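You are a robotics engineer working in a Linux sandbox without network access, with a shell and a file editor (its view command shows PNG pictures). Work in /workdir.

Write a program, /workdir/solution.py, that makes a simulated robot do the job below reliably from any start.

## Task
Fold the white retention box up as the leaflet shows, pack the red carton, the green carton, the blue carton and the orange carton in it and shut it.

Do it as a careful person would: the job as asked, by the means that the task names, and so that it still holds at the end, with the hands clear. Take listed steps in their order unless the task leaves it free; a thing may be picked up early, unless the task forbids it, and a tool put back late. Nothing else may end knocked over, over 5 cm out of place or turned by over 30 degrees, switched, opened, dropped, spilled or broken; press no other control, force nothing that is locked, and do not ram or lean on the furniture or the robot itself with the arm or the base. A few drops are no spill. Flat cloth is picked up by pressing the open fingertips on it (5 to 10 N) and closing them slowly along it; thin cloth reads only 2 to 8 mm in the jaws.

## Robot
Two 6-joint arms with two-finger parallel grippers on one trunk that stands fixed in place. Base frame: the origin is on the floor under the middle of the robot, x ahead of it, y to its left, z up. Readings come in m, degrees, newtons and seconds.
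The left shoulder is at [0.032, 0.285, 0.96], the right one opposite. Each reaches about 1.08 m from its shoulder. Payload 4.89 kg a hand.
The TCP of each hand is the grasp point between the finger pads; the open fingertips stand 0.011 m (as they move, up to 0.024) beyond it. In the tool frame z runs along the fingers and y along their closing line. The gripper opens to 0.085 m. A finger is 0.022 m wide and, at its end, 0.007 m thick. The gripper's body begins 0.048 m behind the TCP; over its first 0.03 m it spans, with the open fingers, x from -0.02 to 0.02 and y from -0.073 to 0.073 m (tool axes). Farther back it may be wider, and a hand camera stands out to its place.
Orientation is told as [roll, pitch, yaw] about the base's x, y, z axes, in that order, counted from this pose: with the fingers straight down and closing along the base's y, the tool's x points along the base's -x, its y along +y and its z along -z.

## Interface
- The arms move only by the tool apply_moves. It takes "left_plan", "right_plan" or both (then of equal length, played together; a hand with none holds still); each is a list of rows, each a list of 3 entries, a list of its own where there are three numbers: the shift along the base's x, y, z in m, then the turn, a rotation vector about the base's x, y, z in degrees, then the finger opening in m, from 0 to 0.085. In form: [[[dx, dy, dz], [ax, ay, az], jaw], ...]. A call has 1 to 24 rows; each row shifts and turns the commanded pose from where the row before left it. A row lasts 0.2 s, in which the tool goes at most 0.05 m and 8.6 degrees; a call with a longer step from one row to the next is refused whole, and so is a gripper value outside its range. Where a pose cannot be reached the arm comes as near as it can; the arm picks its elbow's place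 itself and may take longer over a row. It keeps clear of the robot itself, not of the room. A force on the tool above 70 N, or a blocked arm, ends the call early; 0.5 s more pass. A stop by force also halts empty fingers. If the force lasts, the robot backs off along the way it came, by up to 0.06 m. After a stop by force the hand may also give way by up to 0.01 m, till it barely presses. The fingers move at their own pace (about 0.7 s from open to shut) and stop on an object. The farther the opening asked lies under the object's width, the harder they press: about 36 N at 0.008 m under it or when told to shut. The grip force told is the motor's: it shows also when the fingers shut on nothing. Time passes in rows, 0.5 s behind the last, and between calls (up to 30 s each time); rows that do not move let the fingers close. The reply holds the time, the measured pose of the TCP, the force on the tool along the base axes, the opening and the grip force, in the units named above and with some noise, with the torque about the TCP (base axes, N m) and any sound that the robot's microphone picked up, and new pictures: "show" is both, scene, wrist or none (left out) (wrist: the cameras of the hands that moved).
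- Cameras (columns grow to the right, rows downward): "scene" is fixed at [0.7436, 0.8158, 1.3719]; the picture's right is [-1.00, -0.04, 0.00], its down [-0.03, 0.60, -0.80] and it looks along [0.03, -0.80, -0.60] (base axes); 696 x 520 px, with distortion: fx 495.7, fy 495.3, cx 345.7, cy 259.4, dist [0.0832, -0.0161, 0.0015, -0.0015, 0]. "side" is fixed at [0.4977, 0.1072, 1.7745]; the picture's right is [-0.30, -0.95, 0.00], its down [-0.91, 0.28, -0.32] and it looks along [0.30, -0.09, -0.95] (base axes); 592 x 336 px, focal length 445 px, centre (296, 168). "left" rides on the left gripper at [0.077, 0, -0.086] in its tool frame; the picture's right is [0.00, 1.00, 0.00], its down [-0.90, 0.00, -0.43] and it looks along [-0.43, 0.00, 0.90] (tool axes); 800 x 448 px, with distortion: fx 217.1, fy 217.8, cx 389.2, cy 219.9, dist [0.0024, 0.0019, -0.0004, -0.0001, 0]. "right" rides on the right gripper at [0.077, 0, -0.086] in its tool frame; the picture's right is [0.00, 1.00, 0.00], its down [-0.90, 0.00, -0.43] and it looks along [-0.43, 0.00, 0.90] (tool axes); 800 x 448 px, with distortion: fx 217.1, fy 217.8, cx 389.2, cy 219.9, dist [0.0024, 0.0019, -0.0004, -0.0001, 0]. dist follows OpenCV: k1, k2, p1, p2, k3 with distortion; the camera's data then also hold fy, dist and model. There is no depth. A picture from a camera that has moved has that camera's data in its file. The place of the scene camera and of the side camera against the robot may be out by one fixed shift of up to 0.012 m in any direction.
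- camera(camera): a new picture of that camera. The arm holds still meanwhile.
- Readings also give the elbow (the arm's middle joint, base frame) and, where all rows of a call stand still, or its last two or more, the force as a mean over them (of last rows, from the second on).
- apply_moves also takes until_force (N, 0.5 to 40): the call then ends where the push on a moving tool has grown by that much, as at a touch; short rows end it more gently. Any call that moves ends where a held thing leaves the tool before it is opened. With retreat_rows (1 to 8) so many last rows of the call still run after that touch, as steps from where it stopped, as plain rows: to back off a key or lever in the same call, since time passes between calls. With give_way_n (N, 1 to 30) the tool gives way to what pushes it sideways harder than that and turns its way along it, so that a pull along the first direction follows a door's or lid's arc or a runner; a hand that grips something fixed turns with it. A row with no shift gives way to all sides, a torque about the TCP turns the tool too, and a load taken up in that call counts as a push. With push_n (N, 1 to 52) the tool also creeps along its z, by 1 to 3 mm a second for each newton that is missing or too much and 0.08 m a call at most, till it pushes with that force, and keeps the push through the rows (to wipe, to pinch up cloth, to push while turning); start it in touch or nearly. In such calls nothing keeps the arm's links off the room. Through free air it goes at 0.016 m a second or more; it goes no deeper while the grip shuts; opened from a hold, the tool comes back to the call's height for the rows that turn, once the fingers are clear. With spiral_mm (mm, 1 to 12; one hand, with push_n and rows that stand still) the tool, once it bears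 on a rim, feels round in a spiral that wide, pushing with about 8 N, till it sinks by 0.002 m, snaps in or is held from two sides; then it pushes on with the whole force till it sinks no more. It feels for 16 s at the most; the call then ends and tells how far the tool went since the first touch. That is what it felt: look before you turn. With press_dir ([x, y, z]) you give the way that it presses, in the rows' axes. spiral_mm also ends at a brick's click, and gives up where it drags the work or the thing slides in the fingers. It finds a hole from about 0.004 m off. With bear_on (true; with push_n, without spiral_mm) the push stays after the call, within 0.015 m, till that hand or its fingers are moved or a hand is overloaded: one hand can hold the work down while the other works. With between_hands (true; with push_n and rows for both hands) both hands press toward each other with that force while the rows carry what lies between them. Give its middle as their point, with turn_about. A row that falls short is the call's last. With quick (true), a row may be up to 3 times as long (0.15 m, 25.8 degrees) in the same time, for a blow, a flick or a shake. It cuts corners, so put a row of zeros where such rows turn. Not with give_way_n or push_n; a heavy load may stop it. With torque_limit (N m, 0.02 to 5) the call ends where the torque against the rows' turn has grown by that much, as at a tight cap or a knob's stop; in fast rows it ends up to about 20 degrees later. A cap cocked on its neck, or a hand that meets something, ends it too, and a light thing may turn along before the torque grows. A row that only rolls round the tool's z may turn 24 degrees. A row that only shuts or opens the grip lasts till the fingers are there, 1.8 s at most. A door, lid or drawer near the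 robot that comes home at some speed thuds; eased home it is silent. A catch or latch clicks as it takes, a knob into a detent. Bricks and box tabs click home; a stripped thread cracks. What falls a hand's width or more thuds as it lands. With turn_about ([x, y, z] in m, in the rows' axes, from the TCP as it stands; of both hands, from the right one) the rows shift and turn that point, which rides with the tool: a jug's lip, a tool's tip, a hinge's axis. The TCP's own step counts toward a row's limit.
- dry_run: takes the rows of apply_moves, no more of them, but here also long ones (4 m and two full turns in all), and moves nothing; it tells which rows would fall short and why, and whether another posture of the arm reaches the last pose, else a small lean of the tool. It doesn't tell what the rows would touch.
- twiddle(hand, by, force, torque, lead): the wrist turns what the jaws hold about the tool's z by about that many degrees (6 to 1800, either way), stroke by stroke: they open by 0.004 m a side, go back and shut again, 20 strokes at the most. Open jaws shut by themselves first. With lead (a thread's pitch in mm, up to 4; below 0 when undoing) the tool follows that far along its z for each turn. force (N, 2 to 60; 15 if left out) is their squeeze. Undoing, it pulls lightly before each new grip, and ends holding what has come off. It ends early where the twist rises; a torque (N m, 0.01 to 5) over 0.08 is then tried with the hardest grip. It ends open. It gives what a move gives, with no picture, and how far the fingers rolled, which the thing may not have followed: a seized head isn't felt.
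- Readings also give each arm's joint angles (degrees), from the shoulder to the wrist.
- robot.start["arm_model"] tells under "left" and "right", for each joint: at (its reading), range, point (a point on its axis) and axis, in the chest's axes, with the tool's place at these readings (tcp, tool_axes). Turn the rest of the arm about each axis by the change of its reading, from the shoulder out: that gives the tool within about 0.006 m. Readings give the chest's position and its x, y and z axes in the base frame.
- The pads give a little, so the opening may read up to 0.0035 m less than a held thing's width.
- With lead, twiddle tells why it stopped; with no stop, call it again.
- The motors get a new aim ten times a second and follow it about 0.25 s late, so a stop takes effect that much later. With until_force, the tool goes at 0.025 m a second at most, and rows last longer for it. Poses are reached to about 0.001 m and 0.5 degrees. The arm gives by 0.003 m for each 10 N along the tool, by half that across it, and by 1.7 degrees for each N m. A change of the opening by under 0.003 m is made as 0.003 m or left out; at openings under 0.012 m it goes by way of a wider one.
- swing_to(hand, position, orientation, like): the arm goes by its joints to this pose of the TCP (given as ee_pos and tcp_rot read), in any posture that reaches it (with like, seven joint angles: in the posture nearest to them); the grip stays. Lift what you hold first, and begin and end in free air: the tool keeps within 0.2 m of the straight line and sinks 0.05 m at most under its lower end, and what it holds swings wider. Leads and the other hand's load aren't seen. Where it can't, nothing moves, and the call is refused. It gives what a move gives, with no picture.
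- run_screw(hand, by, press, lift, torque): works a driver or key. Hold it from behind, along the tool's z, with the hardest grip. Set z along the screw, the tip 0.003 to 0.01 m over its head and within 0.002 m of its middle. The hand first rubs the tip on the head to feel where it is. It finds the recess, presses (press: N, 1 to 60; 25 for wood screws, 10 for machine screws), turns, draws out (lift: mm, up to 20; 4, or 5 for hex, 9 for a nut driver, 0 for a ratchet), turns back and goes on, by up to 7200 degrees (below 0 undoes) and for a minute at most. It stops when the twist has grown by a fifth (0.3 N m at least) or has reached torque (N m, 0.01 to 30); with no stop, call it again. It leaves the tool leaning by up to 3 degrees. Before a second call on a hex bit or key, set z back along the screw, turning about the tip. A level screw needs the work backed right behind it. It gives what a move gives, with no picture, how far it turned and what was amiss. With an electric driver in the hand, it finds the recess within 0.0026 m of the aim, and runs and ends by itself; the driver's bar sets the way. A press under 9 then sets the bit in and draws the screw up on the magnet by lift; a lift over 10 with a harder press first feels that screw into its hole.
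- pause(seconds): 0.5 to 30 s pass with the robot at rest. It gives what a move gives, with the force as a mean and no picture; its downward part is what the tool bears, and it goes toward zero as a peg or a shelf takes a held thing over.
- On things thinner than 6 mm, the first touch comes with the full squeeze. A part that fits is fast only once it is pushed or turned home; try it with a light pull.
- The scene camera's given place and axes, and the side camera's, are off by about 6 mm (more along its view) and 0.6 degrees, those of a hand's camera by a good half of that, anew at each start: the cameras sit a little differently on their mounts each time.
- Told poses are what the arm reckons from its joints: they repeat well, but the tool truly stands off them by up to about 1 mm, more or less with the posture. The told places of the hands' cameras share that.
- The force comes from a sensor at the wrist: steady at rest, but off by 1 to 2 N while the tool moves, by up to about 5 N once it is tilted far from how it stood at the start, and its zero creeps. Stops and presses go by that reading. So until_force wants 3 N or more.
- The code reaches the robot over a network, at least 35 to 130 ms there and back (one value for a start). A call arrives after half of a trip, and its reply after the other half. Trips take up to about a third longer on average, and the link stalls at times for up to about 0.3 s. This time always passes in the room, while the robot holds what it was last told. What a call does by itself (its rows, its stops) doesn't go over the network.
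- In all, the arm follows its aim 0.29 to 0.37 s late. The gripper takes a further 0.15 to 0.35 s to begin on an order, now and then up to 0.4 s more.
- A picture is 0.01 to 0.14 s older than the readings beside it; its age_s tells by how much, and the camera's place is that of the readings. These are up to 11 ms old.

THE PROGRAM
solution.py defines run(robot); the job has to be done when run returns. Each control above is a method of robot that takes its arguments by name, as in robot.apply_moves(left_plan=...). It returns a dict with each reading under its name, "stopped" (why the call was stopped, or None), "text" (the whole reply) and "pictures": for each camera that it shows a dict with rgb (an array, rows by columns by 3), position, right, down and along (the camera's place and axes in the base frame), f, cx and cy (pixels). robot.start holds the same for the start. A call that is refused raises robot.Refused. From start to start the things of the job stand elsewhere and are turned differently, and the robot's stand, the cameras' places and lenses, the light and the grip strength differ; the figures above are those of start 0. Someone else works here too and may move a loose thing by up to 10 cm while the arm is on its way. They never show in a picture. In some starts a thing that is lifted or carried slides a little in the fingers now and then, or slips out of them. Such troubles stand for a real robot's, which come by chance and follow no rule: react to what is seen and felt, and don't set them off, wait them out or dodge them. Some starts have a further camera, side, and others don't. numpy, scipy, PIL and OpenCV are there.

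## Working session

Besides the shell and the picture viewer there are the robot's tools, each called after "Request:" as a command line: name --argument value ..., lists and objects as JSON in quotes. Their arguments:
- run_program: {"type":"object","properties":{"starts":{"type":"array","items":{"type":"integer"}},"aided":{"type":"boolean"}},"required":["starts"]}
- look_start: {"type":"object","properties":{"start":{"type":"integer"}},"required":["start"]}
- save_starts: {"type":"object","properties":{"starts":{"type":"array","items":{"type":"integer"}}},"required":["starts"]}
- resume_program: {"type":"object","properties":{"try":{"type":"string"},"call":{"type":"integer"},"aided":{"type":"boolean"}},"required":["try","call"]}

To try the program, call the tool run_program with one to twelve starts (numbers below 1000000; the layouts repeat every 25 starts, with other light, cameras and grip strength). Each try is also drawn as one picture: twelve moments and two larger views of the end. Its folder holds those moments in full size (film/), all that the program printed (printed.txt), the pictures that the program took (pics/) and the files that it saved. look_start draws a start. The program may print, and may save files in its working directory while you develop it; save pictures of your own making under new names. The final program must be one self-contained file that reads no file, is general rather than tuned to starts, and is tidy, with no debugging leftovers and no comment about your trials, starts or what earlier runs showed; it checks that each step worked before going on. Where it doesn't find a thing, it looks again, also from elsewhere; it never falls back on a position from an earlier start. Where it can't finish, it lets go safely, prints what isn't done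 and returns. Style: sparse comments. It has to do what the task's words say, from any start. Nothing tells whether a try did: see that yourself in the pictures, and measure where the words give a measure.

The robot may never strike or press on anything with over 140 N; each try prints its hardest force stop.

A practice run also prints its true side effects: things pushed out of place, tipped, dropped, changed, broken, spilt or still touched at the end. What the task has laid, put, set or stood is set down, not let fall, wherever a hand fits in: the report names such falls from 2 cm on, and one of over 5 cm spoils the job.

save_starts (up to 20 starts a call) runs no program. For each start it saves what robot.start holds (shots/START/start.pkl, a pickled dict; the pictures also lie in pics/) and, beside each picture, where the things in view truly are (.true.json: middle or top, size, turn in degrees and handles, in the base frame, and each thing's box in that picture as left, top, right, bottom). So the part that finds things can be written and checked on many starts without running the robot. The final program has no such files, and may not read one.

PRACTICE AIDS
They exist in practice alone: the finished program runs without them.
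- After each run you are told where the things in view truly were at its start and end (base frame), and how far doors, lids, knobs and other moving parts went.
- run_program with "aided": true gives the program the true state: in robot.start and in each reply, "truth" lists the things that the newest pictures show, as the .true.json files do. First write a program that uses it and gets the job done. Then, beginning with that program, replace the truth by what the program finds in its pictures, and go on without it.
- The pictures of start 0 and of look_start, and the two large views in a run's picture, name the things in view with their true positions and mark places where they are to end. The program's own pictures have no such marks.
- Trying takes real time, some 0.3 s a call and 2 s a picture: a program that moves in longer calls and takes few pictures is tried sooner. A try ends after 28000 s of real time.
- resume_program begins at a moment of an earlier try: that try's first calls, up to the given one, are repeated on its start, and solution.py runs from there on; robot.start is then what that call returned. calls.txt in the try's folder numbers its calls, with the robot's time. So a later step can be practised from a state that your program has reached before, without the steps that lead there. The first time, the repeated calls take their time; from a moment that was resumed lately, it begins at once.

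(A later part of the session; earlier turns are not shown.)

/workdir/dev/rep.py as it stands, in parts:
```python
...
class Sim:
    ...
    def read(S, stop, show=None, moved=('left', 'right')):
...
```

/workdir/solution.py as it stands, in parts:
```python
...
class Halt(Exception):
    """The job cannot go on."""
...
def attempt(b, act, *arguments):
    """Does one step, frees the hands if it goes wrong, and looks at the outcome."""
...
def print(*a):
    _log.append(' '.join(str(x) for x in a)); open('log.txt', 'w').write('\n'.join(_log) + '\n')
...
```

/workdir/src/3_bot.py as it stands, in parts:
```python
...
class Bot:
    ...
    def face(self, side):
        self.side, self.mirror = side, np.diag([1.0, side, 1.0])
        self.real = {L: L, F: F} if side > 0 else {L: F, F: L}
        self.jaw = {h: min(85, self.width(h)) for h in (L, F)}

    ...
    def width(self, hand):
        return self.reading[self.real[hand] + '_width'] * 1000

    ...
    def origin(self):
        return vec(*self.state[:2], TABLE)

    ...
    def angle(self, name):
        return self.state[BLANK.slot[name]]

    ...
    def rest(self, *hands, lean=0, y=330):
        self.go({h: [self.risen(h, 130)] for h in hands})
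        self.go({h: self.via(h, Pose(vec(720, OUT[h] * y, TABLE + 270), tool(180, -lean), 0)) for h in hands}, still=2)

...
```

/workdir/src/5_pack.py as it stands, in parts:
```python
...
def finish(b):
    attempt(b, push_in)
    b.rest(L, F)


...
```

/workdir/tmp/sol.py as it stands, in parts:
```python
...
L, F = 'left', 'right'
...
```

```bash
cd /workdir; grep -H "sup 0\.[4-6]" runs/073*/log.txt runs/070*/log.txt runs/065*/log.txt runs/059*/log.txt | grep -v calibrated | cut -d/ -f2- | cut -c1-190; for f in runs/073*/log.txt runs/070*/log.txt runs/065*/log.txt runs/059*/log.txt; do n=$(awk '/== step 5/{p=1} /== step 6/{p=0} p' $f | grep -c "^L[0-9]* attempt"); if [ $n -ge 3 ]; then echo $f; awk '/== step 5/{p=1} /== step 6/{p=0} p' $f | grep "^L\|!!\|heard\|tuck\|seat" | cut -c1-190; fi; done; grep -h "calibrated" runs/073*/log.txt | cut -c1-60
```

```text
059_start130/log.txt:L3 slide_flat t=20 [822.3  79.7  29.2] sup 0.62 cpu 4 err [-5.7 -2.3  0.2]
059_start130/log.txt:L4 attempt t=43 [620.9 -18.9   0.8] sup 0.50 cpu 6 err [-4.1  1.1 -0.2]
059_start130/log.txt:L5 calibrate t=51 [621.  -19.3   0.8] sup 0.51 cpu 6 err [-4.   0.7 -0.2]
059_start135/log.txt:L9 attempt t=108 [620.2 -18.8   0.5] sup 0.65 cpu 4 err [-1.8  1.2 -0.5]
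059_start135/log.txt:L10 calibrate t=114 [619.7 -19.4   0.4] sup 0.63 cpu 4 err [-2.3  0.6 -0.6]
059_start137/log.txt:L7 slide_flat t=67 [761.3 -69.9   3.8] sup 0.69 cpu 4 err [ 1.3 -1.9 -0.2]
059_start137/log.txt:L8 attempt t=87 [645.1 -29.   -2.3] sup 0.62 cpu 6 err [ 1.1 -2.  -0.3]
059_start137/log.txt:L10 attempt t=110 [619.5 -21.3  -0.6] sup 0.63 cpu 4 err [ 0.5 -1.3 -0.6]
059_start137/log.txt:L11 calibrate t=116 [619.7 -21.2  -0.6] sup 0.65 cpu 3 err [ 0.7 -1.2 -0.6]
059_start139/log.txt:L8 attempt t=86 [680.5 -26.    2.9] sup 0.67 cpu 4 err [ 1.5 -2.  -0.1]
059_start139/log.txt:L10 attempt t=107 [668.4 -22.8   0.1] sup 0.69 cpu 3 err [ 1.4 -1.8  0.1]
059_start139/log.txt:L11 calibrate t=113 [668.1 -22.5   0.1] sup 0.69 cpu 3 err [ 1.1 -1.5  0.1]
059_start141/log.txt:L9 attempt t=103 [619.8 -22.   -0.7] sup 0.61 cpu 6 err [-1.2 -2.   0.3] top=-5(0)
059_start141/log.txt:L10 calibrate t=111 [619.8 -22.3  -0.7] sup 0.61 cpu 3 err [-1.2 -2.3  0.3] top=-5(0)
059_start143/log.txt:L6 slide_flat t=62 [814.6 -75.2  30.1] sup 0.62 cpu 6 err [-0.4 -3.2  0.1]
059_start143/log.txt:L7 attempt t=85 [682.9 -22.2   0.6] sup 0.60 cpu 5 err [ 4.9 -2.2 -0.4]
059_start143/log.txt:L8 calibrate t=92 [682.8 -22.1   0.5] sup 0.60 cpu 5 err [ 4.8 -2.1 -0.5]
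059_start144/log.txt:L7 slide_flat t=70 [748.9 -97.4  -1.3] sup 0.66 cpu 5 err [-0.1 -2.4  0.7] near=-21(-0)
059_start144/log.txt:L8 attempt t=91 [634.2 -27.9  -3.4] sup 0.60 cpu 5 err [-3.8 -0.9 -0.4]
059_start144/log.txt:L9 slide_flat t=98 [634.  -28.8  -3.4] sup 0.69 cpu 4 err [-4.  -1.8 -0.4] far=15(0)
059_start144/log.txt:L10 attempt t=117 [618.3 -21.3  -1.1] sup 0.61 cpu 5 err [-3.7 -0.3 -0.1]
059_start144/log.txt:L11 calibrate t=125 [618.2 -21.1  -1.1] sup 0.60 cpu 4 err [-3.8 -0.1 -0.1]
059_start147/log.txt:L7 attempt t=88 [634.1 -27.4   5.5] sup 0.62 cpu 4 err [-0.9  1.6  0.5]
059_start147/log.txt:L9 attempt t=110 [623.6 -18.9   1.3] sup 0.67 cpu 4 err [-1.4  1.1  0.3]
runs/059_start125/log.txt
L24 hold t=355 [627.9 -22.1  -1.2] sup 0.88 cpu 0 err [-1.1 -1.1 -0.2] top=-3(0)
L25 fold_front t=371 [628.7 -22.   -1.2] sup 0.85 cpu 1 err [-0.3 -1.  -0.2] front=51(48) top=-3(1)
  . tuck 212 r tip [ -49.5 -125.    77.3] F [ 1.3  1.1 -1.4] w 61.9
  . tuck 213 r tip [-49.7 -55.9  48.1] F [ 1.  -0.9  0.1] w 56.7
  . tuck 214 r tip [-49.9 -59.3  27. ] F [-0.3  0.4  3.4] w 36.7
  . tuck 215 r tip [-50.2 -66.4  20.4] F [-0.5  3.   0. ] w 22.9
  . tuck 216 r tip [-49.  -70.6  23.3] F [ 3.4 10.7 -7.1] w 19.9
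  . tuck 217 r tip [-48.9 -70.9  23.4] F [ 3.4  9.8 -7. ] w 19.5
  . tuck 218 r tip [-49.6 -71.3  25.2] F [ 2.9  8.7 -7.5] w 18.9
  . tuck 219 r tip [-50.  -72.   26.8] F [ 2.8  8.1 -7. ] w 18.5
  . tuck 220 r tip [-50.  -72.4  28.8] F [ 2.6  4.7 -6.4] w 17.6
  . tuck 221 r tip [-50.1 -72.9  29.5] F [ 0.9  3.2 -6.3] w 16.8
L26 attempt t=438 [629.1 -22.   -1.4] sup 0.78 cpu 2 err [-1.9 -1.  -0.4] front=54(52) top=42(57) inner=59(43) NFE=85(88)
L27 attempt t=458 [623.3 -18.8  -0.4] sup 0.81 cpu 1 err [-0.7 -1.8 -0.4] top=42(57) inner=59(43) NFE=85(88) far=89
L28 hold t=466 [623.5 -19.   -0.4] sup 0.86 cpu 1 err [-0.5 -1.  -0.4] top=42(57) inner=59(43) NFE=85(88)
  . tuck 252 r tip [ -50.1 -124.8   77.7] F [ 1.4  0.2 -2.3] w 62.4
  . tuck 253 r tip [-50.4 -56.2  47.6] F [ 0.1 -2.  -1.8] w 56.5
  . tuck 254 r tip [-49.5 -57.8  31.3] F [0.4 5.9 4.4] w 55.2
  . tuck 255 r tip [-48.9 -62.3  25.8] F [ 2.3 18.3  4.7] w 51.7
  . tuck 256 r tip [-48.3 -71.9  26.8] F [12.4 23.  -2.5] w 53.1
  . tuck 257 r tip [-48.4 -72.2  27. ] F [11.7 21.5 -1.4] w 53.1
  . tuck 258 r tip [-48.6 -72.2  27.3] F [11.9 19.7 -4. ] w 53.6
  . tuck 259 r tip [-49.1 -73.2  29.2] F [11.2 18.6 -5.5] w 54.0
  . tuck 260 r tip [-49.5 -74.1  31.2] F [ 9.9 16.8 -5.3] w 54.8
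  . tuck 261 r tip [-49.4 -74.4  31.8] F [ 9.3 15.9 -4.4] w 54.8
L29 attempt t=517 [624.2 -18.    2.1] sup 0.81 cpu 2 err [-0.8 -1.   0.1] front=53(52) top=40(40) inner=60(59) NFE=85(88)
L30 hold t=526 [624.3 -18.1   2. ] sup 0.86 cpu 0 err [-0.7 -1.1  0. ] NFE=85(88)
  . tuck 281 r tip [ -49.7 -124.6   77.2] F [ 1.2  0.1 -2.2] w 61.9
  . tuck 282 r tip [-50.  -56.3  47.7] F [ 0.6 -2.  -1.3] w 57.1
  . tuck 283 r tip [-50.6 -59.   26.3] F [ 0.6 -1.3  0.5] w 36.7
  . tuck 285 r tip [-50.1 -67.2  21.6] F [-1.6 -0.2 -1.2] w 22.5
  . tuck 286 r tip [-49.8 -72.5  22.4] F [  3.3   1.4 -13.8] w 9.2
  . tuck 287 r tip [-49.8 -72.5  22.4] F [  3.5   1.4 -13.8] w 9.2
  . seat 288 l tip [ 48.3 -70.8  73.9] F [ 1.6  5.6 -1. ] w 0.0
  . seat 290 l tip [ 50.9 -73.1  57.6] F [-3.5  1.4 19.3] w 0.0
   heard click, click
  . seat 291 r tip [-49.8 -73.1  24. ] F [-0.1 -0.8 -5. ] w 9.7
  . seat 292 r tip [-50.3 -73.2  23.6] F [-0.6 -0.5 -0.9] w 12.8
  . seat 293 l tip [ 50.7 -73.8  54.2] F [-8.6  4.1 43.9] w 0.0
  . seat 295 r tip [-50.6 -72.6  24.9] F [-0.3  0.2 -0.6] w 31.5
L31 attempt t=578 [626.5 -19.2   1.8] sup 0.78 cpu 1 err [-0.5 -1.2 -0.2] front=91(90) inner=92(85)
  calibrated True cpu 1 edge 570.5 far sup 0.97 error {} {'l
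  calibrated True cpu 1 edge 620.5 far sup 0.94 error {} {'l
  calibrated True cpu 1 edge 619.3 far sup 0.95 error {} {'l
  calibrated True cpu 1 edge 570.7 far sup 0.96 error {} {'l
  calibrated True cpu 1 edge 571.7 far sup 0.96 error {} {'l
  calibrated True cpu 1 edge 571.7 far sup 0.95 error {} {'l
  calibrated True cpu 1 edge 571.4 far sup 0.96 error {} {'l
  calibrated True cpu 1 edge 570.5 far sup 0.96 error {} {'l
  calibrated True cpu 1 edge 620.6 far sup 0.95 error {} {'l
  calibrated True cpu 1 edge 570.6 far sup 0.95 error {} {'l
  calibrated True cpu 1 edge 570.4 far sup 0.95 error {} {'l
  calibrated True cpu 1 edge 620.9 far sup 0.96 error {} {'l
```

```bash
cd /workdir; python - <<'E'
def sub(f, a, b):
    s = open(f).read(); assert s.count(a) == 1, (f, a, s.count(a)); open(f, 'w').write(s.replace(a, b))
sub('src/5_pack.py', """    attempt(b, push_in)
    b.rest(L, F)
""", """    for _ in range(3):
        attempt(b, push_in)
        if b.angle('lid') < 79:
            raise Halt('the lid came open again')
        if b.origin[0] > b.edge + 90:
            return b.rest(L, F)
    raise Halt("the box stays over the table's edge")
""")
sub('src/3_bot.py', "min(85, self.width(h))", "np.clip(self.width(h), 0, 85)")
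E
grep -h -A12 "== step 15" runs/073*/log.txt | grep "^L" | cut -c1-120; src/build final; python -m pyflakes solution.py 2>&1 | head; awk 'length>120' solution.py; wc solution.py; grep -n "#" solution.py; python -c "import solution"; grep -n "open(\|print(\|pickle\|truth" solution.py
```

```text
L47 attempt t=897 [679.8 -22.2  -1.4] sup 0.79 cpu 1
L46 attempt t=872 [730.4 -22.3  -1.2] sup 0.78 cpu 1
L46 attempt t=925 [729.2 -21.5  -0.4] sup 0.78 cpu 1
L48 attempt t=909 [680.  -22.7  -1.3] sup 0.81 cpu 1
L46 attempt t=866 [681.7 -21.2  -0.3] sup 0.80 cpu 1
L46 attempt t=932 [682.1 -21.4  -0.4] sup 0.76 cpu 1
L51 attempt t=964 [679.3 -24.8  -1.9] sup 0.79 cpu 1
L49 attempt t=885 [679.9 -23.6  -0.6] sup 0.80 cpu 1
L52 attempt t=979 [729.6 -23.8  -1.2] sup 0.81 cpu 1
L50 attempt t=927 [680.3 -21.6  -1.2] sup 0.78 cpu 1
L50 attempt t=938 [679.9 -24.1  -0.2] sup 0.79 cpu 1
L46 attempt t=877 [731.6 -22.8  -0.8] sup 0.80 cpu 1
python3.13: No module named pyflakes
 1448  8254 62337 solution.py
22:# Filled in this order, no carton is carried over another.
38:# Geometry
110:# Seeing
209:        # A cut edge shows as a tan band with a border on either side.
483:# The robot
648:# Looking round
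710:# Placing the box with its near side over the table's edge, where a finger gets under it
801:# Folding
981:    # The tabs scrape over the floor: they jam unless the finger pushes low down and drags upward.
1122:# Cartons
1340:# Shutting
1380:    # A shut box has the outline of an open one, but hides the cartons.
1443:        print(f'Stopped: {trouble}. Not done: {"; ".join(name for name, _ in steps)}.')
1448:            print('The hands could not be moved clear.')
```

```bash
cd /workdir; python - <<'E'
import ast,re,collections
src=open('solution.py').read(); t=ast.parse(src)
names=collections.Counter(re.findall(r'[A-Za-z_]\w*',src))
for n in ast.walk(t):
    if isinstance(n,(ast.FunctionDef,ast.ClassDef)) and names[n.name]<2: print('unused',n.name)
    if isinstance(n,ast.FunctionDef):
        used={x.id for x in ast.walk(n) if isinstance(x,ast.Name) and isinstance(x.ctx,ast.Load)}
        st={x.id for x in ast.walk(n) if isinstance(x,ast.Name) and isinstance(x.ctx,ast.Store)}|{a.arg for a in n.args.args}
        for s in st-used-{'_','self'}: print(n.name,'unused var',s)
E
cp solution.py tmp/final_a.py
```

```text
job unused var b
unused run
```

Request:
run_program --starts '[312,313,314,315,316,317,318,319,320,321,322,323]'

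```text
start 312: the program ran to its end; ended at 957 s after 480 calls; force stops 0; side effects: none; picture: runs/077_start312/film.png
truly, at the start (base frame, m): white retention box middle [0.76, -0.068, 0.741], turned 4.0 degrees; red carton middle [0.657, 0.297, 0.75], turned 54.0 degrees; white retention box inside top [0.76, -0.066, 0.743], turned 4.0 degrees; green carton middle [0.85, 0.307, 0.75], turned -45.0 degrees; blue carton middle [0.777, -0.441, 0.75], turned -138.0 degrees; orange carton middle [0.693, -0.361, 0.75], turned -8.0 degrees; white retention box left front ear middle [0.65, -0.179, 0.741], turned to -0.0 degrees (shut 90.0, open 0.0); white retention box inner wall middle [0.772, -0.23, 0.741], turned to -0.0 degrees (shut 90.0, open 0.0); white retention box left lid wing middle [0.639, 0.129, 0.741], turned to 0.0 degrees (shut 90.0, open 0.0); white retention box wall top middle [0.77, -0.2, 0.741], turned to -0.0 degrees (shut 90.0, open 0.0); white retention box front wall middle [0.768, -0.171, 0.741], turned to -0.0 degrees (shut 90.0, open 0.0); white retention box left back ear middle [0.635, 0.026, 0.741], turned to 0.0 degrees (shut 90.0, open 0.0); white retention box lid flap middle [0.739, 0.226, 0.741], turned to 0.0 degrees (shut 90.0, open 0.0); white retention box lid middle [0.746, 0.133, 0.741], turned to 0.0 degrees (shut 90.0, open 0.0); white retention box left side middle [0.643, -0.076, 0.741], turned to -0.0 degrees (shut 90.0, open 0.0); white retention box back wall middle [0.753, 0.035, 0.741], turned to -0.0 degrees (shut 90.0, open 0.0)
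truly, at the end (base frame, m): white retention box middle [0.681, -0.025, 0.741], turned -1.0 degrees; red carton middle [0.644, 0.004, 0.753], turned -1.0 degrees; white retention box inside top [0.681, -0.023, 0.743], turned -1.0 degrees; green carton middle [0.718, 0.002, 0.753], turned -1.0 degrees; blue carton middle [0.642, -0.051, 0.753], turned 178.0 degrees; orange carton middle [0.719, -0.052, 0.753], turned -1.0 degrees; white retention box wall top middle [0.679, -0.098, 0.794], turned to 94.3 degrees (shut 90.0, open 0.0); white retention box right front ear middle [0.74, -0.1, 0.767], turned to 89.6 degrees (shut 90.0, open 0.0); white retention box front wall middle [0.679, -0.102, 0.768], turned to 89.5 degrees (shut 90.0, open 0.0); white retention box lid flap middle [0.679, -0.09, 0.774], turned to 87.7 degrees (shut 90.0, open 0.0); white retention box inner wall middle [0.679, -0.095, 0.768], turned to 84.9 degrees (shut 90.0, open 0.0); white retention box left front ear middle [0.617, -0.097, 0.767], turned to 89.6 degrees (shut 90.0, open 0.0); white retention box back wall middle [0.683, 0.053, 0.768], turned to 87.6 degrees (shut 90.0, open 0.0); white retention box right back ear middle [0.744, 0.047, 0.767], turned to 89.5 degrees (shut 90.0, open 0.0); white retention box lid middle [0.681, -0.018, 0.795], turned to 91.9 degrees (shut 90.0, open 0.0); white retention box left back ear middle [0.621, 0.05, 0.767], turned to 89.5 degrees (shut 90.0, open 0.0)
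truly, parts that move: white retention box left front ear turns from 90 (shut) to 0 (open) degrees: -0 at the start, -70.4 to 151 on the way, 89.6 at the end; white retention box inner wall turns from 90 (shut) to 0 (open) degrees: -0 at the start, -0 to 109.8 on the way, 84.9 at the end; white retention box left lid wing turns from 90 (shut) to 0 (open) degrees: 0 at the start, 0 to 163.4 on the way, 93.7 at the end; white retention box wall top turns from 90 (shut) to 0 (open) degrees: -0 at the start, -0 to 99 on the way, 94.3 at the end; white retention box front wall turns from 90 (shut) to 0 (open) degrees: -0 at the start, -0.2 to 90.5 on the way, 89.5 at the end; white retention box left back ear turns from 90 (shut) to 0 (open) degrees: 0 at the start, -70.4 to 153 on the way, 89.5 at the end; white retention box lid flap turns from 90 (shut) to 0 (open) degrees: 0 at the start, 0 to 113 on the way, 87.7 at the end; white retention box lid turns from 90 (shut) to 0 (open) degrees: 0 at the start, -1.6 to 91.9 on the way, 91.9 at the end

start 313: the program ran to its end; ended at 925 s after 446 calls; force stops 0; side effects: none; picture: runs/077_start313/film.png
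truly, at the start (base frame, m): white retention box middle [0.807, 0.002, 0.741], turned 160.0 degrees; red carton middle [0.755, 0.339, 0.75], turned -115.0 degrees; white retention box inside top [0.806, 0.0, 0.743], turned 160.0 degrees; green carton middle [0.98, 0.249, 0.75], turned 52.0 degrees; blue carton middle [0.759, -0.378, 0.75], turned 99.0 degrees; orange carton middle [0.895, -0.313, 0.75], turned -117.0 degrees; white retention box right front ear middle [0.731, 0.138, 0.741], turned to -0.0 degrees (shut 90.0, open 0.0); white retention box lid flap middle [0.706, -0.275, 0.741], turned to 0.0 degrees (shut 90.0, open 0.0); white retention box lid middle [0.738, -0.187, 0.741], turned to 0.0 degrees (shut 90.0, open 0.0); white retention box right lid wing middle [0.636, -0.154, 0.741], turned to 0.0 degrees (shut 90.0, open 0.0); white retention box right side middle [0.696, 0.042, 0.741], turned to 0.0 degrees (shut 90.0, open 0.0); white retention box left lid wing middle [0.837, -0.227, 0.741], turned to 0.0 degrees (shut 90.0, open 0.0); white retention box back wall middle [0.771, -0.095, 0.741], turned to -0.0 degrees (shut 90.0, open 0.0); white retention box inner wall middle [0.863, 0.154, 0.741], turned to -0.0 degrees (shut 90.0, open 0.0); white retention box right back ear middle [0.661, -0.054, 0.741], turned to 0.0 degrees (shut 90.0, open 0.0); white retention box wall top middle [0.852, 0.127, 0.741], turned to -0.0 degrees (shut 90.0, open 0.0)
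truly, at the end (base frame, m): white retention box middle [0.681, 0.021, 0.741], turned -180.0 degrees; red carton middle [0.644, -0.007, 0.753], turned -180.0 degrees; white retention box inside top [0.681, 0.02, 0.743], turned -180.0 degrees; green carton middle [0.72, -0.008, 0.753], turned 0.0 degrees; blue carton middle [0.643, 0.047, 0.753], turned -180.0 degrees; orange carton middle [0.72, 0.047, 0.753], turned -180.0 degrees; white retention box wall top middle [0.681, 0.095, 0.794], turned to 94.6 degrees (shut 90.0, open 0.0); white retention box front wall middle [0.681, 0.098, 0.768], turned to 89.5 degrees (shut 90.0, open 0.0); white retention box left front ear middle [0.743, 0.095, 0.768], turned to 89.6 degrees (shut 90.0, open 0.0); white retention box lid flap middle [0.681, 0.087, 0.774], turned to 87.7 degrees (shut 90.0, open 0.0); white retention box inner wall middle [0.681, 0.091, 0.768], turned to 84.6 degrees (shut 90.0, open 0.0); white retention box right front ear middle [0.62, 0.095, 0.767], turned to 89.6 degrees (shut 90.0, open 0.0); white retention box back wall middle [0.681, -0.056, 0.768], turned to 87.6 degrees (shut 90.0, open 0.0); white retention box left back ear middle [0.743, -0.052, 0.768], turned to 89.5 degrees (shut 90.0, open 0.0); white retention box right back ear middle [0.62, -0.052, 0.767], turned to 89.5 degrees (shut 90.0, open 0.0); white retention box lid middle [0.681, 0.014, 0.795], turned to 91.9 degrees (shut 90.0, open 0.0)
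truly, parts that move: white retention box right front ear turns from 90 (shut) to 0 (open) degrees: -0 at the start, -70.5 to 144.4 on the way, 89.6 at the end; white retention box lid flap turns from 90 (shut) to 0 (open) degrees: 0 at the start, -0.1 to 111.6 on the way, 87.7 at the end; white retention box lid turns from 90 (shut) to 0 (open) degrees: 0 at the start, -1.9 to 91.9 on the way, 91.9 at the end; white retention box right lid wing turns from 90 (shut) to 0 (open) degrees: 0 at the start, 0 to 164.8 on the way, 94.7 at the end; white retention box right side turns from 90 (shut) to 0 (open) degrees: 0 at the start, 0 to 158.5 on the way, 91.3 at the end; white retention box left lid wing turns from 90 (shut) to 0 (open) degrees: 0 at the start, 0 to 164.3 on the way, 94.3 at the end; white retention box back wall turns from 90 (shut) to 0 (open) degrees: -0 at the start, -1 to 90.5 on the way, 87.6 at the end; white retention box inner wall turns from 90 (shut) to 0 (open) degrees: -0 at the start, -0 to 108.9 on the way, 84.6 at the end

start 314: the program ran to its end; ended at 903 s after 431 calls; force stops 0; side effects: none; picture: runs/077_start314/film.png
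truly, at the start (base frame, m): white retention box middle [0.844, -0.039, 0.741], turned 176.0 degrees; red carton middle [0.931, 0.404, 0.75], turned 92.0 degrees; white retention box inside top [0.844, -0.04, 0.743], turned 176.0 degrees; green carton middle [0.866, 0.337, 0.75], turned 72.0 degrees; blue carton middle [0.675, -0.151, 0.75], turned -73.0 degrees; orange carton middle [0.938, -0.42, 0.75], turned -122.0 degrees; white retention box right lid wing middle [0.722, -0.235, 0.741], turned to 0.0 degrees (shut 90.0, open 0.0); white retention box right back ear middle [0.719, -0.132, 0.741], turned to 0.0 degrees (shut 90.0, open 0.0); white retention box right front ear middle [0.734, 0.072, 0.741], turned to -0.0 degrees (shut 90.0, open 0.0); white retention box right side middle [0.726, -0.03, 0.741], turned to -0.0 degrees (shut 90.0, open 0.0); white retention box inner wall middle [0.856, 0.123, 0.741], turned to -0.0 degrees (shut 90.0, open 0.0); white retention box lid middle [0.829, -0.239, 0.741], turned to 0.0 degrees (shut 90.0, open 0.0); white retention box wall top middle [0.854, 0.094, 0.741], turned to -0.0 degrees (shut 90.0, open 0.0); white retention box lid flap middle [0.822, -0.333, 0.741], turned to 0.0 degrees (shut 90.0, open 0.0); white retention box back wall middle [0.836, -0.142, 0.741], turned to -0.0 degrees (shut 90.0, open 0.0)
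truly, at the end (base frame, m): white retention box middle [0.729, 0.026, 0.741], turned -180.0 degrees; red carton middle [0.69, -0.002, 0.753], turned 0.0 degrees; white retention box inside top [0.729, 0.024, 0.743], turned -180.0 degrees; green carton middle [0.766, -0.003, 0.753], turned 0.0 degrees; blue carton middle [0.691, 0.052, 0.753], turned 0.0 degrees; orange carton middle [0.767, 0.052, 0.753], turned -180.0 degrees; white retention box wall top middle [0.729, 0.1, 0.794], turned to 94.6 degrees (shut 90.0, open 0.0); white retention box front wall middle [0.729, 0.103, 0.768], turned to 89.5 degrees (shut 90.0, open 0.0); white retention box lid flap middle [0.729, 0.091, 0.773], turned to 87.4 degrees (shut 90.0, open 0.0); white retention box inner wall middle [0.729, 0.096, 0.768], turned to 84.7 degrees (shut 90.0, open 0.0); white retention box right front ear middle [0.667, 0.099, 0.767], turned to 89.6 degrees (shut 90.0, open 0.0); white retention box left front ear middle [0.791, 0.1, 0.768], turned to 89.6 degrees (shut 90.0, open 0.0); white retention box back wall middle [0.73, -0.052, 0.768], turned to 87.6 degrees (shut 90.0, open 0.0); white retention box right back ear middle [0.668, -0.048, 0.767], turned to 89.5 degrees (shut 90.0, open 0.0); white retention box lid middle [0.729, 0.019, 0.795], turned to 92.3 degrees (shut 90.0, open 0.0); white retention box left back ear middle [0.792, -0.047, 0.768], turned to 89.5 degrees (shut 90.0, open 0.0)
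truly, parts that move: white retention box right lid wing turns from 90 (shut) to 0 (open) degrees: 0 at the start, 0 to 162.8 on the way, 93.5 at the end; white retention box right back ear turns from 90 (shut) to 0 (open) degrees: 0 at the start, -69.7 to 152.2 on the way, 89.5 at the end; white retention box right front ear turns from 90 (shut) to 0 (open) degrees: -0 at the start, -69.7 to 144.8 on the way, 89.6 at the end; white retention box right side turns from 90 (shut) to 0 (open) degrees: -0 at the start, -0.2 to 158.3 on the way, 91.2 at the end; white retention box inner wall turns from 90 (shut) to 0 (open) degrees: -0 at the start, -0 to 108.5 on the way, 84.7 at the end; white retention box lid turns from 90 (shut) to 0 (open) degrees: 0 at the start, -1.5 to 92.3 on the way, 92.3 at the end; white retention box wall top turns from 90 (shut) to 0 (open) degrees: -0 at the start, -0 to 98.6 on the way, 94.6 at the end; white retention box lid flap turns from 90 (shut) to 0 (open) degrees: 0 at the start, -21.2 to 115.2 on the way, 87.4 at the end

start 315: the program ran to its end; ended at 911 s after 447 calls; force stops 0; side effects: none; picture: runs/077_start315/film.png
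truly, at the start (base frame, m): white retention box middle [0.735, 0.136, 0.741], turned -170.0 degrees; red carton middle [0.67, 0.388, 0.75], turned 114.0 degrees; white retention box inside top [0.735, 0.134, 0.743], turned -170.0 degrees; green carton middle [0.927, 0.411, 0.75], turned 28.0 degrees; blue carton middle [0.711, -0.298, 0.75], turned -34.0 degrees; orange carton middle [0.845, -0.27, 0.75], turned 136.0 degrees; white retention box right lid wing middle [0.665, -0.084, 0.741], turned to 0.0 degrees (shut 90.0, open 0.0); white retention box lid flap middle [0.787, -0.154, 0.741], turned to 0.0 degrees (shut 90.0, open 0.0); white retention box right back ear middle [0.637, 0.014, 0.741], turned to 0.0 degrees (shut 90.0, open 0.0); white retention box lid middle [0.77, -0.062, 0.741], turned to 0.0 degrees (shut 90.0, open 0.0); white retention box inner wall middle [0.707, 0.296, 0.741], turned to -0.0 degrees (shut 90.0, open 0.0); white retention box back wall middle [0.753, 0.034, 0.741], turned to -0.0 degrees (shut 90.0, open 0.0); white retention box wall top middle [0.712, 0.267, 0.741], turned to -0.0 degrees (shut 90.0, open 0.0); white retention box front wall middle [0.717, 0.238, 0.741], turned to -0.0 degrees (shut 90.0, open 0.0); white retention box right side middle [0.619, 0.115, 0.741], turned to 0.0 degrees (shut 90.0, open 0.0); white retention box left lid wing middle [0.877, -0.046, 0.741], turned to 0.0 degrees (shut 90.0, open 0.0)
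truly, at the end (base frame, m): white retention box middle [0.68, 0.023, 0.741], turned -178.0 degrees; red carton middle [0.641, -0.008, 0.753], turned -179.0 degrees; white retention box inside top [0.68, 0.021, 0.743], turned -178.0 degrees; green carton middle [0.719, -0.006, 0.753], turned 1.0 degrees; blue carton middle [0.641, 0.047, 0.753], turned 2.0 degrees; orange carton middle [0.717, 0.049, 0.753], turned -178.0 degrees; white retention box wall top middle [0.678, 0.096, 0.794], turned to 94.6 degrees (shut 90.0, open 0.0); white retention box left front ear middle [0.74, 0.098, 0.768], turned to 89.6 degrees (shut 90.0, open 0.0); white retention box front wall middle [0.678, 0.099, 0.768], turned to 89.5 degrees (shut 90.0, open 0.0); white retention box lid flap middle [0.678, 0.088, 0.774], turned to 87.8 degrees (shut 90.0, open 0.0); white retention box inner wall middle [0.678, 0.092, 0.768], turned to 84.6 degrees (shut 90.0, open 0.0); white retention box right front ear middle [0.616, 0.094, 0.767], turned to 89.6 degrees (shut 90.0, open 0.0); white retention box back wall middle [0.682, -0.055, 0.768], turned to 87.6 degrees (shut 90.0, open 0.0); white retention box left back ear middle [0.744, -0.049, 0.768], turned to 89.5 degrees (shut 90.0, open 0.0); white retention box right back ear middle [0.62, -0.052, 0.767], turned to 89.5 degrees (shut 90.0, open 0.0); white retention box lid middle [0.68, 0.016, 0.795], turned to 91.8 degrees (shut 90.0, open 0.0)
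truly, parts that move: white retention box right lid wing turns from 90 (shut) to 0 (open) degrees: 0 at the start, 0 to 161.7 on the way, 92.7 at the end; white retention box lid flap turns from 90 (shut) to 0 (open) degrees: 0 at the start, -2.5 to 113.3 on the way, 87.8 at the end; white retention box right back ear turns from 90 (shut) to 0 (open) degrees: 0 at the start, -68.8 to 152.9 on the way, 89.5 at the end; white retention box lid turns from 90 (shut) to 0 (open) degrees: 0 at the start, -1.9 to 91.8 on the way, 91.8 at the end; white retention box inner wall turns from 90 (shut) to 0 (open) degrees: -0 at the start, -0 to 108.9 on the way, 84.6 at the end; white retention box back wall turns from 90 (shut) to 0 (open) degrees: -0 at the start, -1.2 to 90.5 on the way, 87.6 at the end; white retention box wall top turns from 90 (shut) to 0 (open) degrees: -0 at the start, -0 to 98.6 on the way, 94.6 at the end; white retention box front wall turns from 90 (shut) to 0 (open) degrees: -0 at the start, -0.2 to 90.5 on the way, 89.5 at the end

start 316: the program ran to its end; ended at 956 s after 458 calls; force stops 0; side effects: none; picture: runs/077_start316/film.png
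truly, at the start (base frame, m): white retention box middle [0.731, 0.002, 0.741], turned -170.0 degrees; red carton middle [0.896, 0.138, 0.75], turned -54.0 degrees; white retention box inside top [0.731, 0.0, 0.743], turned -170.0 degrees; green carton middle [0.73, 0.429, 0.75], turned -176.0 degrees; blue carton middle [0.844, -0.366, 0.75], turned -177.0 degrees; orange carton middle [0.976, -0.302, 0.75], turned 3.0 degrees; white retention box right lid wing middle [0.661, -0.219, 0.741], turned to 0.0 degrees (shut 90.0, open 0.0); white retention box right back ear middle [0.633, -0.12, 0.741], turned to 0.0 degrees (shut 90.0, open 0.0); white retention box lid middle [0.766, -0.196, 0.741], turned to 0.0 degrees (shut 90.0, open 0.0); white retention box inner wall middle [0.702, 0.162, 0.741], turned to -0.0 degrees (shut 90.0, open 0.0); white retention box back wall middle [0.749, -0.1, 0.741], turned to -0.0 degrees (shut 90.0, open 0.0); white retention box wall top middle [0.707, 0.133, 0.741], turned to -0.0 degrees (shut 90.0, open 0.0); white retention box lid flap middle [0.783, -0.288, 0.741], turned to 0.0 degrees (shut 90.0, open 0.0); white retention box right side middle [0.614, -0.019, 0.741], turned to -0.0 degrees (shut 90.0, open 0.0); white retention box front wall middle [0.712, 0.103, 0.741], turned to -0.0 degrees (shut 90.0, open 0.0); white retention box right front ear middle [0.596, 0.082, 0.741], turned to -0.0 degrees (shut 90.0, open 0.0)
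truly, at the end (base frame, m): white retention box middle [0.68, 0.023, 0.741], turned -178.0 degrees; red carton middle [0.643, -0.006, 0.753], turned 2.0 degrees; white retention box inside top [0.68, 0.022, 0.743], turned -178.0 degrees; green carton middle [0.718, -0.003, 0.753], turned -178.0 degrees; blue carton middle [0.64, 0.048, 0.753], turned -178.0 degrees; orange carton middle [0.717, 0.051, 0.753], turned 2.0 degrees; white retention box wall top middle [0.678, 0.097, 0.794], turned to 94.5 degrees (shut 90.0, open 0.0); white retention box left front ear middle [0.74, 0.099, 0.768], turned to 89.6 degrees (shut 90.0, open 0.0); white retention box front wall middle [0.678, 0.1, 0.768], turned to 89.5 degrees (shut 90.0, open 0.0); white retention box lid flap middle [0.678, 0.088, 0.773], turned to 87.7 degrees (shut 90.0, open 0.0); white retention box inner wall middle [0.678, 0.093, 0.768], turned to 84.7 degrees (shut 90.0, open 0.0); white retention box right front ear middle [0.616, 0.095, 0.767], turned to 89.6 degrees (shut 90.0, open 0.0); white retention box back wall middle [0.683, -0.054, 0.768], turned to 87.6 degrees (shut 90.0, open 0.0); white retention box left back ear middle [0.745, -0.048, 0.768], turned to 89.5 degrees (shut 90.0, open 0.0); white retention box right back ear middle [0.621, -0.052, 0.767], turned to 89.5 degrees (shut 90.0, open 0.0); white retention box lid middle [0.68, 0.016, 0.795], turned to 92.0 degrees (shut 90.0, open 0.0)
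truly, parts that move: white retention box right lid wing turns from 90 (shut) to 0 (open) degrees: 0 at the start, 0 to 163.6 on the way, 94 at the end; white retention box right back ear turns from 90 (shut) to 0 (open) degrees: 0 at the start, -70.5 to 151.9 on the way, 89.5 at the end; white retention box lid turns from 90 (shut) to 0 (open) degrees: 0 at the start, -1.7 to 92 on the way, 92 at the end; white retention box inner wall turns from 90 (shut) to 0 (open) degrees: -0 at the start, -0 to 109.2 on the way, 84.7 at the end; white retention box back wall turns from 90 (shut) to 0 (open) degrees: -0 at the start, -1.2 to 90.5 on the way, 87.6 at the end; white retention box wall top turns from 90 (shut) to 0 (open) degrees: -0 at the start, -0 to 98.6 on the way, 94.5 at the end; white retention box lid flap turns from 90 (shut) to 0 (open) degrees: 0 at the start, -1.8 to 109.5 on the way, 87.7 at the end; white retention box right side turns from 90 (shut) to 0 (open) degrees: -0 at the start, -0.2 to 158.6 on the way, 91.2 at the end

start 317: the program ran to its end; ended at 930 s after 458 calls; force stops 0; side effects: none; picture: runs/077_start317/film.png
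truly, at the start (base frame, m): white retention box middle [0.806, 0.006, 0.741], turned 164.0 degrees; red carton middle [0.678, 0.245, 0.75], turned -42.0 degrees; white retention box inside top [0.806, 0.005, 0.743], turned 164.0 degrees; green carton middle [1.016, 0.319, 0.75], turned -51.0 degrees; blue carton middle [0.863, -0.433, 0.75], turned 22.0 degrees; orange carton middle [0.996, -0.393, 0.75], turned -172.0 degrees; white retention box right front ear middle [0.721, 0.137, 0.741], turned to -0.0 degrees (shut 90.0, open 0.0); white retention box lid flap middle [0.725, -0.277, 0.741], turned to 0.0 degrees (shut 90.0, open 0.0); white retention box right side middle [0.693, 0.039, 0.741], turned to 0.0 degrees (shut 90.0, open 0.0); white retention box right lid wing middle [0.647, -0.161, 0.741], turned to 0.0 degrees (shut 90.0, open 0.0); white retention box inner wall middle [0.851, 0.163, 0.741], turned to -0.0 degrees (shut 90.0, open 0.0); white retention box wall top middle [0.843, 0.134, 0.741], turned to -0.0 degrees (shut 90.0, open 0.0); white retention box front wall middle [0.835, 0.106, 0.741], turned to -0.0 degrees (shut 90.0, open 0.0); white retention box lid middle [0.751, -0.187, 0.741], turned to 0.0 degrees (shut 90.0, open 0.0); white retention box right back ear middle [0.665, -0.06, 0.741], turned to 0.0 degrees (shut 90.0, open 0.0); white retention box left lid wing middle [0.853, -0.22, 0.741], turned to 0.0 degrees (shut 90.0, open 0.0)
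truly, at the end (base frame, m): white retention box middle [0.729, 0.022, 0.741], turned -179.0 degrees; red carton middle [0.69, -0.008, 0.753], turned 0.0 degrees; white retention box inside top [0.729, 0.02, 0.743], turned -179.0 degrees; green carton middle [0.767, -0.007, 0.753], turned 1.0 degrees; blue carton middle [0.69, 0.046, 0.753], turned 1.0 degrees; orange carton middle [0.767, 0.047, 0.753], turned -179.0 degrees; white retention box wall top middle [0.728, 0.095, 0.794], turned to 94.5 degrees (shut 90.0, open 0.0); white retention box front wall middle [0.728, 0.098, 0.768], turned to 89.5 degrees (shut 90.0, open 0.0); white retention box lid flap middle [0.728, 0.087, 0.773], turned to 87.4 degrees (shut 90.0, open 0.0); white retention box inner wall middle [0.728, 0.091, 0.768], turned to 84.7 degrees (shut 90.0, open 0.0); white retention box right front ear middle [0.666, 0.094, 0.767], turned to 89.6 degrees (shut 90.0, open 0.0); white retention box left front ear middle [0.789, 0.096, 0.767], turned to 89.6 degrees (shut 90.0, open 0.0); white retention box back wall middle [0.73, -0.056, 0.768], turned to 87.6 degrees (shut 90.0, open 0.0); white retention box right back ear middle [0.668, -0.053, 0.767], turned to 89.5 degrees (shut 90.0, open 0.0); white retention box left back ear middle [0.792, -0.051, 0.767], turned to 89.5 degrees (shut 90.0, open 0.0); white retention box lid middle [0.729, 0.015, 0.795], turned to 92.2 degrees (shut 90.0, open 0.0)
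truly, parts that move: white retention box right front ear turns from 90 (shut) to 0 (open) degrees: -0 at the start, -70.5 to 145.3 on the way, 89.6 at the end; white retention box lid flap turns from 90 (shut) to 0 (open) degrees: 0 at the start, 0 to 112.1 on the way, 87.4 at the end; white retention box right side turns from 90 (shut) to 0 (open) degrees: 0 at the start, -1.6 to 158.5 on the way, 91.2 at the end; white retention box right lid wing turns from 90 (shut) to 0 (open) degrees: 0 at the start, 0 to 162.4 on the way, 93.2 at the end; white retention box inner wall turns from 90 (shut) to 0 (open) degrees: -0 at the start, -0 to 108.5 on the way, 84.7 at the end; white retention box wall top turns from 90 (shut) to 0 (open) degrees: -0 at the start, -0 to 98.9 on the way, 94.5 at the end; white retention box front wall turns from 90 (shut) to 0 (open) degrees: -0 at the start, -0 to 90.5 on the way, 89.5 at the end; white retention box lid turns from 90 (shut) to 0 (open) degrees: 0 at the start, -1.2 to 92.3 on the way, 92.2 at the end

start 318: the program ran to its end; ended at 914 s after 456 calls; force stops 0; side effects: none; picture: runs/077_start318/film.png
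truly, at the start (base frame, m): white retention box middle [0.815, -0.072, 0.741], turned 30.0 degrees; red carton middle [0.798, 0.304, 0.75], turned -117.0 degrees; white retention box inside top [0.814, -0.071, 0.743], turned 30.0 degrees; green carton middle [0.897, 0.225, 0.75], turned -25.0 degrees; blue carton middle [0.76, -0.31, 0.75], turned -16.0 degrees; orange carton middle [0.902, -0.359, 0.75], turned -137.0 degrees; white retention box lid flap middle [0.668, 0.183, 0.741], turned to 0.0 degrees (shut 90.0, open 0.0); white retention box right lid wing middle [0.806, 0.158, 0.741], turned to 0.0 degrees (shut 90.0, open 0.0); white retention box lid middle [0.715, 0.102, 0.741], turned to -0.0 degrees (shut 90.0, open 0.0); white retention box left front ear middle [0.764, -0.22, 0.741], turned to -0.0 degrees (shut 90.0, open 0.0); white retention box left lid wing middle [0.62, 0.051, 0.741], turned to 0.0 degrees (shut 90.0, open 0.0); white retention box right back ear middle [0.866, 0.075, 0.741], turned to 0.0 degrees (shut 90.0, open 0.0); white retention box back wall middle [0.764, 0.017, 0.741], turned to -0.0 degrees (shut 90.0, open 0.0); white retention box left side middle [0.713, -0.131, 0.741], turned to 0.0 degrees (shut 90.0, open 0.0); white retention box inner wall middle [0.896, -0.213, 0.741], turned to -0.0 degrees (shut 90.0, open 0.0); white retention box wall top middle [0.882, -0.188, 0.741], turned to -0.0 degrees (shut 90.0, open 0.0)
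truly, at the end (base frame, m): white retention box middle [0.729, -0.025, 0.741], turned 0.0 degrees; red carton middle [0.69, 0.004, 0.753], turned 180.0 degrees; white retention box inside top [0.729, -0.024, 0.743], turned 0.0 degrees; green carton middle [0.765, 0.004, 0.753], turned 0.0 degrees; blue carton middle [0.69, -0.05, 0.753], turned 0.0 degrees; orange carton middle [0.766, -0.05, 0.753], turned 180.0 degrees; white retention box wall top middle [0.729, -0.099, 0.794], turned to 94.5 degrees (shut 90.0, open 0.0); white retention box front wall middle [0.729, -0.102, 0.768], turned to 89.5 degrees (shut 90.0, open 0.0); white retention box lid flap middle [0.729, -0.091, 0.773], turned to 87.5 degrees (shut 90.0, open 0.0); white retention box inner wall middle [0.729, -0.095, 0.768], turned to 84.7 degrees (shut 90.0, open 0.0); white retention box left front ear middle [0.667, -0.099, 0.768], turned to 89.6 degrees (shut 90.0, open 0.0); white retention box right front ear middle [0.79, -0.099, 0.768], turned to 89.6 degrees (shut 90.0, open 0.0); white retention box back wall middle [0.729, 0.052, 0.768], turned to 87.6 degrees (shut 90.0, open 0.0); white retention box left back ear middle [0.667, 0.048, 0.768], turned to 89.5 degrees (shut 90.0, open 0.0); white retention box right back ear middle [0.791, 0.048, 0.768], turned to 89.5 degrees (shut 90.0, open 0.0); white retention box lid middle [0.729, -0.018, 0.795], turned to 92.1 degrees (shut 90.0, open 0.0)
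truly, parts that move: white retention box lid flap turns from 90 (shut) to 0 (open) degrees: 0 at the start, -0.1 to 113.8 on the way, 87.5 at the end; white retention box right lid wing turns from 90 (shut) to 0 (open) degrees: 0 at the start, -0.1 to 165 on the way, 94.1 at the end; white retention box lid turns from 90 (shut) to 0 (open) degrees: -0 at the start, -1.5 to 92.2 on the way, 92.1 at the end; white retention box left front ear turns from 90 (shut) to 0 (open) degrees: -0 at the start, -68.1 to 146.4 on the way, 89.6 at the end; white retention box left lid wing turns from 90 (shut) to 0 (open) degrees: 0 at the start, 0 to 161 on the way, 92 at the end; white retention box right back ear turns from 90 (shut) to 0 (open) degrees: 0 at the start, -71.4 to 149.7 on the way, 89.5 at the end; white retention box back wall turns from 90 (shut) to 0 (open) degrees: -0 at the start, -0.9 to 90.5 on the way, 87.6 at the end; white retention box left side turns from 90 (shut) to 0 (open) degrees: 0 at the start, -1.1 to 157.8 on the way, 90.9 at the end

start 319: the program ran to its end; ended at 985 s after 483 calls; force stops 0; side effects: none; picture: runs/077_start319/film.png
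truly, at the start (base frame, m): white retention box middle [0.749, -0.095, 0.741], turned -2.0 degrees; red carton middle [0.802, 0.389, 0.75], turned -116.0 degrees; white retention box inside top [0.749, -0.093, 0.743], turned -2.0 degrees; green carton middle [0.833, 0.281, 0.75], turned 128.0 degrees; blue carton middle [0.67, -0.389, 0.75], turned -167.0 degrees; orange carton middle [0.922, -0.333, 0.75], turned 96.0 degrees; white retention box inner wall middle [0.744, -0.257, 0.741], turned to -0.0 degrees (shut 90.0, open 0.0); white retention box wall top middle [0.745, -0.228, 0.741], turned to -0.0 degrees (shut 90.0, open 0.0); white retention box left front ear middle [0.628, -0.194, 0.741], turned to -0.0 degrees (shut 90.0, open 0.0); white retention box front wall middle [0.746, -0.198, 0.741], turned to -0.0 degrees (shut 90.0, open 0.0); white retention box left lid wing middle [0.648, 0.113, 0.741], turned to 0.0 degrees (shut 90.0, open 0.0); white retention box left side middle [0.631, -0.091, 0.741], turned to -0.0 degrees (shut 90.0, open 0.0); white retention box right front ear middle [0.864, -0.201, 0.741], turned to -0.0 degrees (shut 90.0, open 0.0); white retention box left back ear middle [0.634, 0.011, 0.741], turned to 0.0 degrees (shut 90.0, open 0.0); white retention box lid flap middle [0.758, 0.2, 0.741], turned to 0.0 degrees (shut 90.0, open 0.0); white retention box lid middle [0.755, 0.106, 0.741], turned to 0.0 degrees (shut 90.0, open 0.0)
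truly, at the end (base frame, m): white retention box middle [0.68, -0.022, 0.741], turned -2.0 degrees; red carton middle [0.641, 0.008, 0.753], turned 177.0 degrees; green carton middle [0.719, 0.005, 0.753], turned 178.0 degrees; blue carton middle [0.641, -0.045, 0.753], turned 178.0 degrees; orange carton middle [0.718, -0.048, 0.753], turned 178.0 degrees; white retention box wall top middle [0.677, -0.096, 0.794], turned to 94.8 degrees (shut 90.0, open 0.0); white retention box right front ear middle [0.739, -0.098, 0.767], turned to 89.6 degrees (shut 90.0, open 0.0); white retention box front wall middle [0.677, -0.099, 0.768], turned to 89.5 degrees (shut 90.0, open 0.0); white retention box lid flap middle [0.677, -0.087, 0.773], turned to 87.5 degrees (shut 90.0, open 0.0); white retention box inner wall middle [0.677, -0.092, 0.768], turned to 84.4 degrees (shut 90.0, open 0.0); white retention box left front ear middle [0.615, -0.093, 0.768], turned to 89.6 degrees (shut 90.0, open 0.0); white retention box back wall middle [0.683, 0.055, 0.768], turned to 87.6 degrees (shut 90.0, open 0.0); white retention box left back ear middle [0.621, 0.054, 0.768], turned to 89.5 degrees (shut 90.0, open 0.0); white retention box lid middle [0.68, -0.015, 0.795], turned to 92.2 degrees (shut 90.0, open 0.0); white retention box right side middle [0.771, -0.026, 0.768], turned to 91.1 degrees (shut 90.0, open 0.0); white retention box left lid wing middle [0.594, -0.015, 0.774], turned to 93.4 degrees (shut 90.0, open 0.0)
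truly, parts that move: white retention box inner wall turns from 90 (shut) to 0 (open) degrees: -0 at the start, -0 to 109.6 on the way, 84.4 at the end; white retention box wall top turns from 90 (shut) to 0 (open) degrees: -0 at the start, -0 to 98.6 on the way, 94.8 at the end; white retention box left front ear turns from 90 (shut) to 0 (open) degrees: -0 at the start, -64.2 to 145.7 on the way, 89.6 at the end; white retention box front wall turns from 90 (shut) to 0 (open) degrees: -0 at the start, -0 to 90.5 on the way, 89.5 at the end; white retention box left lid wing turns from 90 (shut) to 0 (open) degrees: 0 at the start, 0 to 163 on the way, 93.4 at the end; white retention box left side turns from 90 (shut) to 0 (open) degrees: -0 at the start, -0.3 to 156.6 on the way, 89.8 at the end; white retention box right front ear turns from 90 (shut) to 0 (open) degrees: -0 at the start, -68.2 to 144.2 on the way, 89.6 at the end; white retention box left back ear turns from 90 (shut) to 0 (open) degrees: 0 at the start, -64.2 to 155 on the way, 89.5 at the end

start 320: the program ran to its end; ended at 894 s after 442 calls; force stops 0; side effects: none; picture: runs/077_start320/film.png
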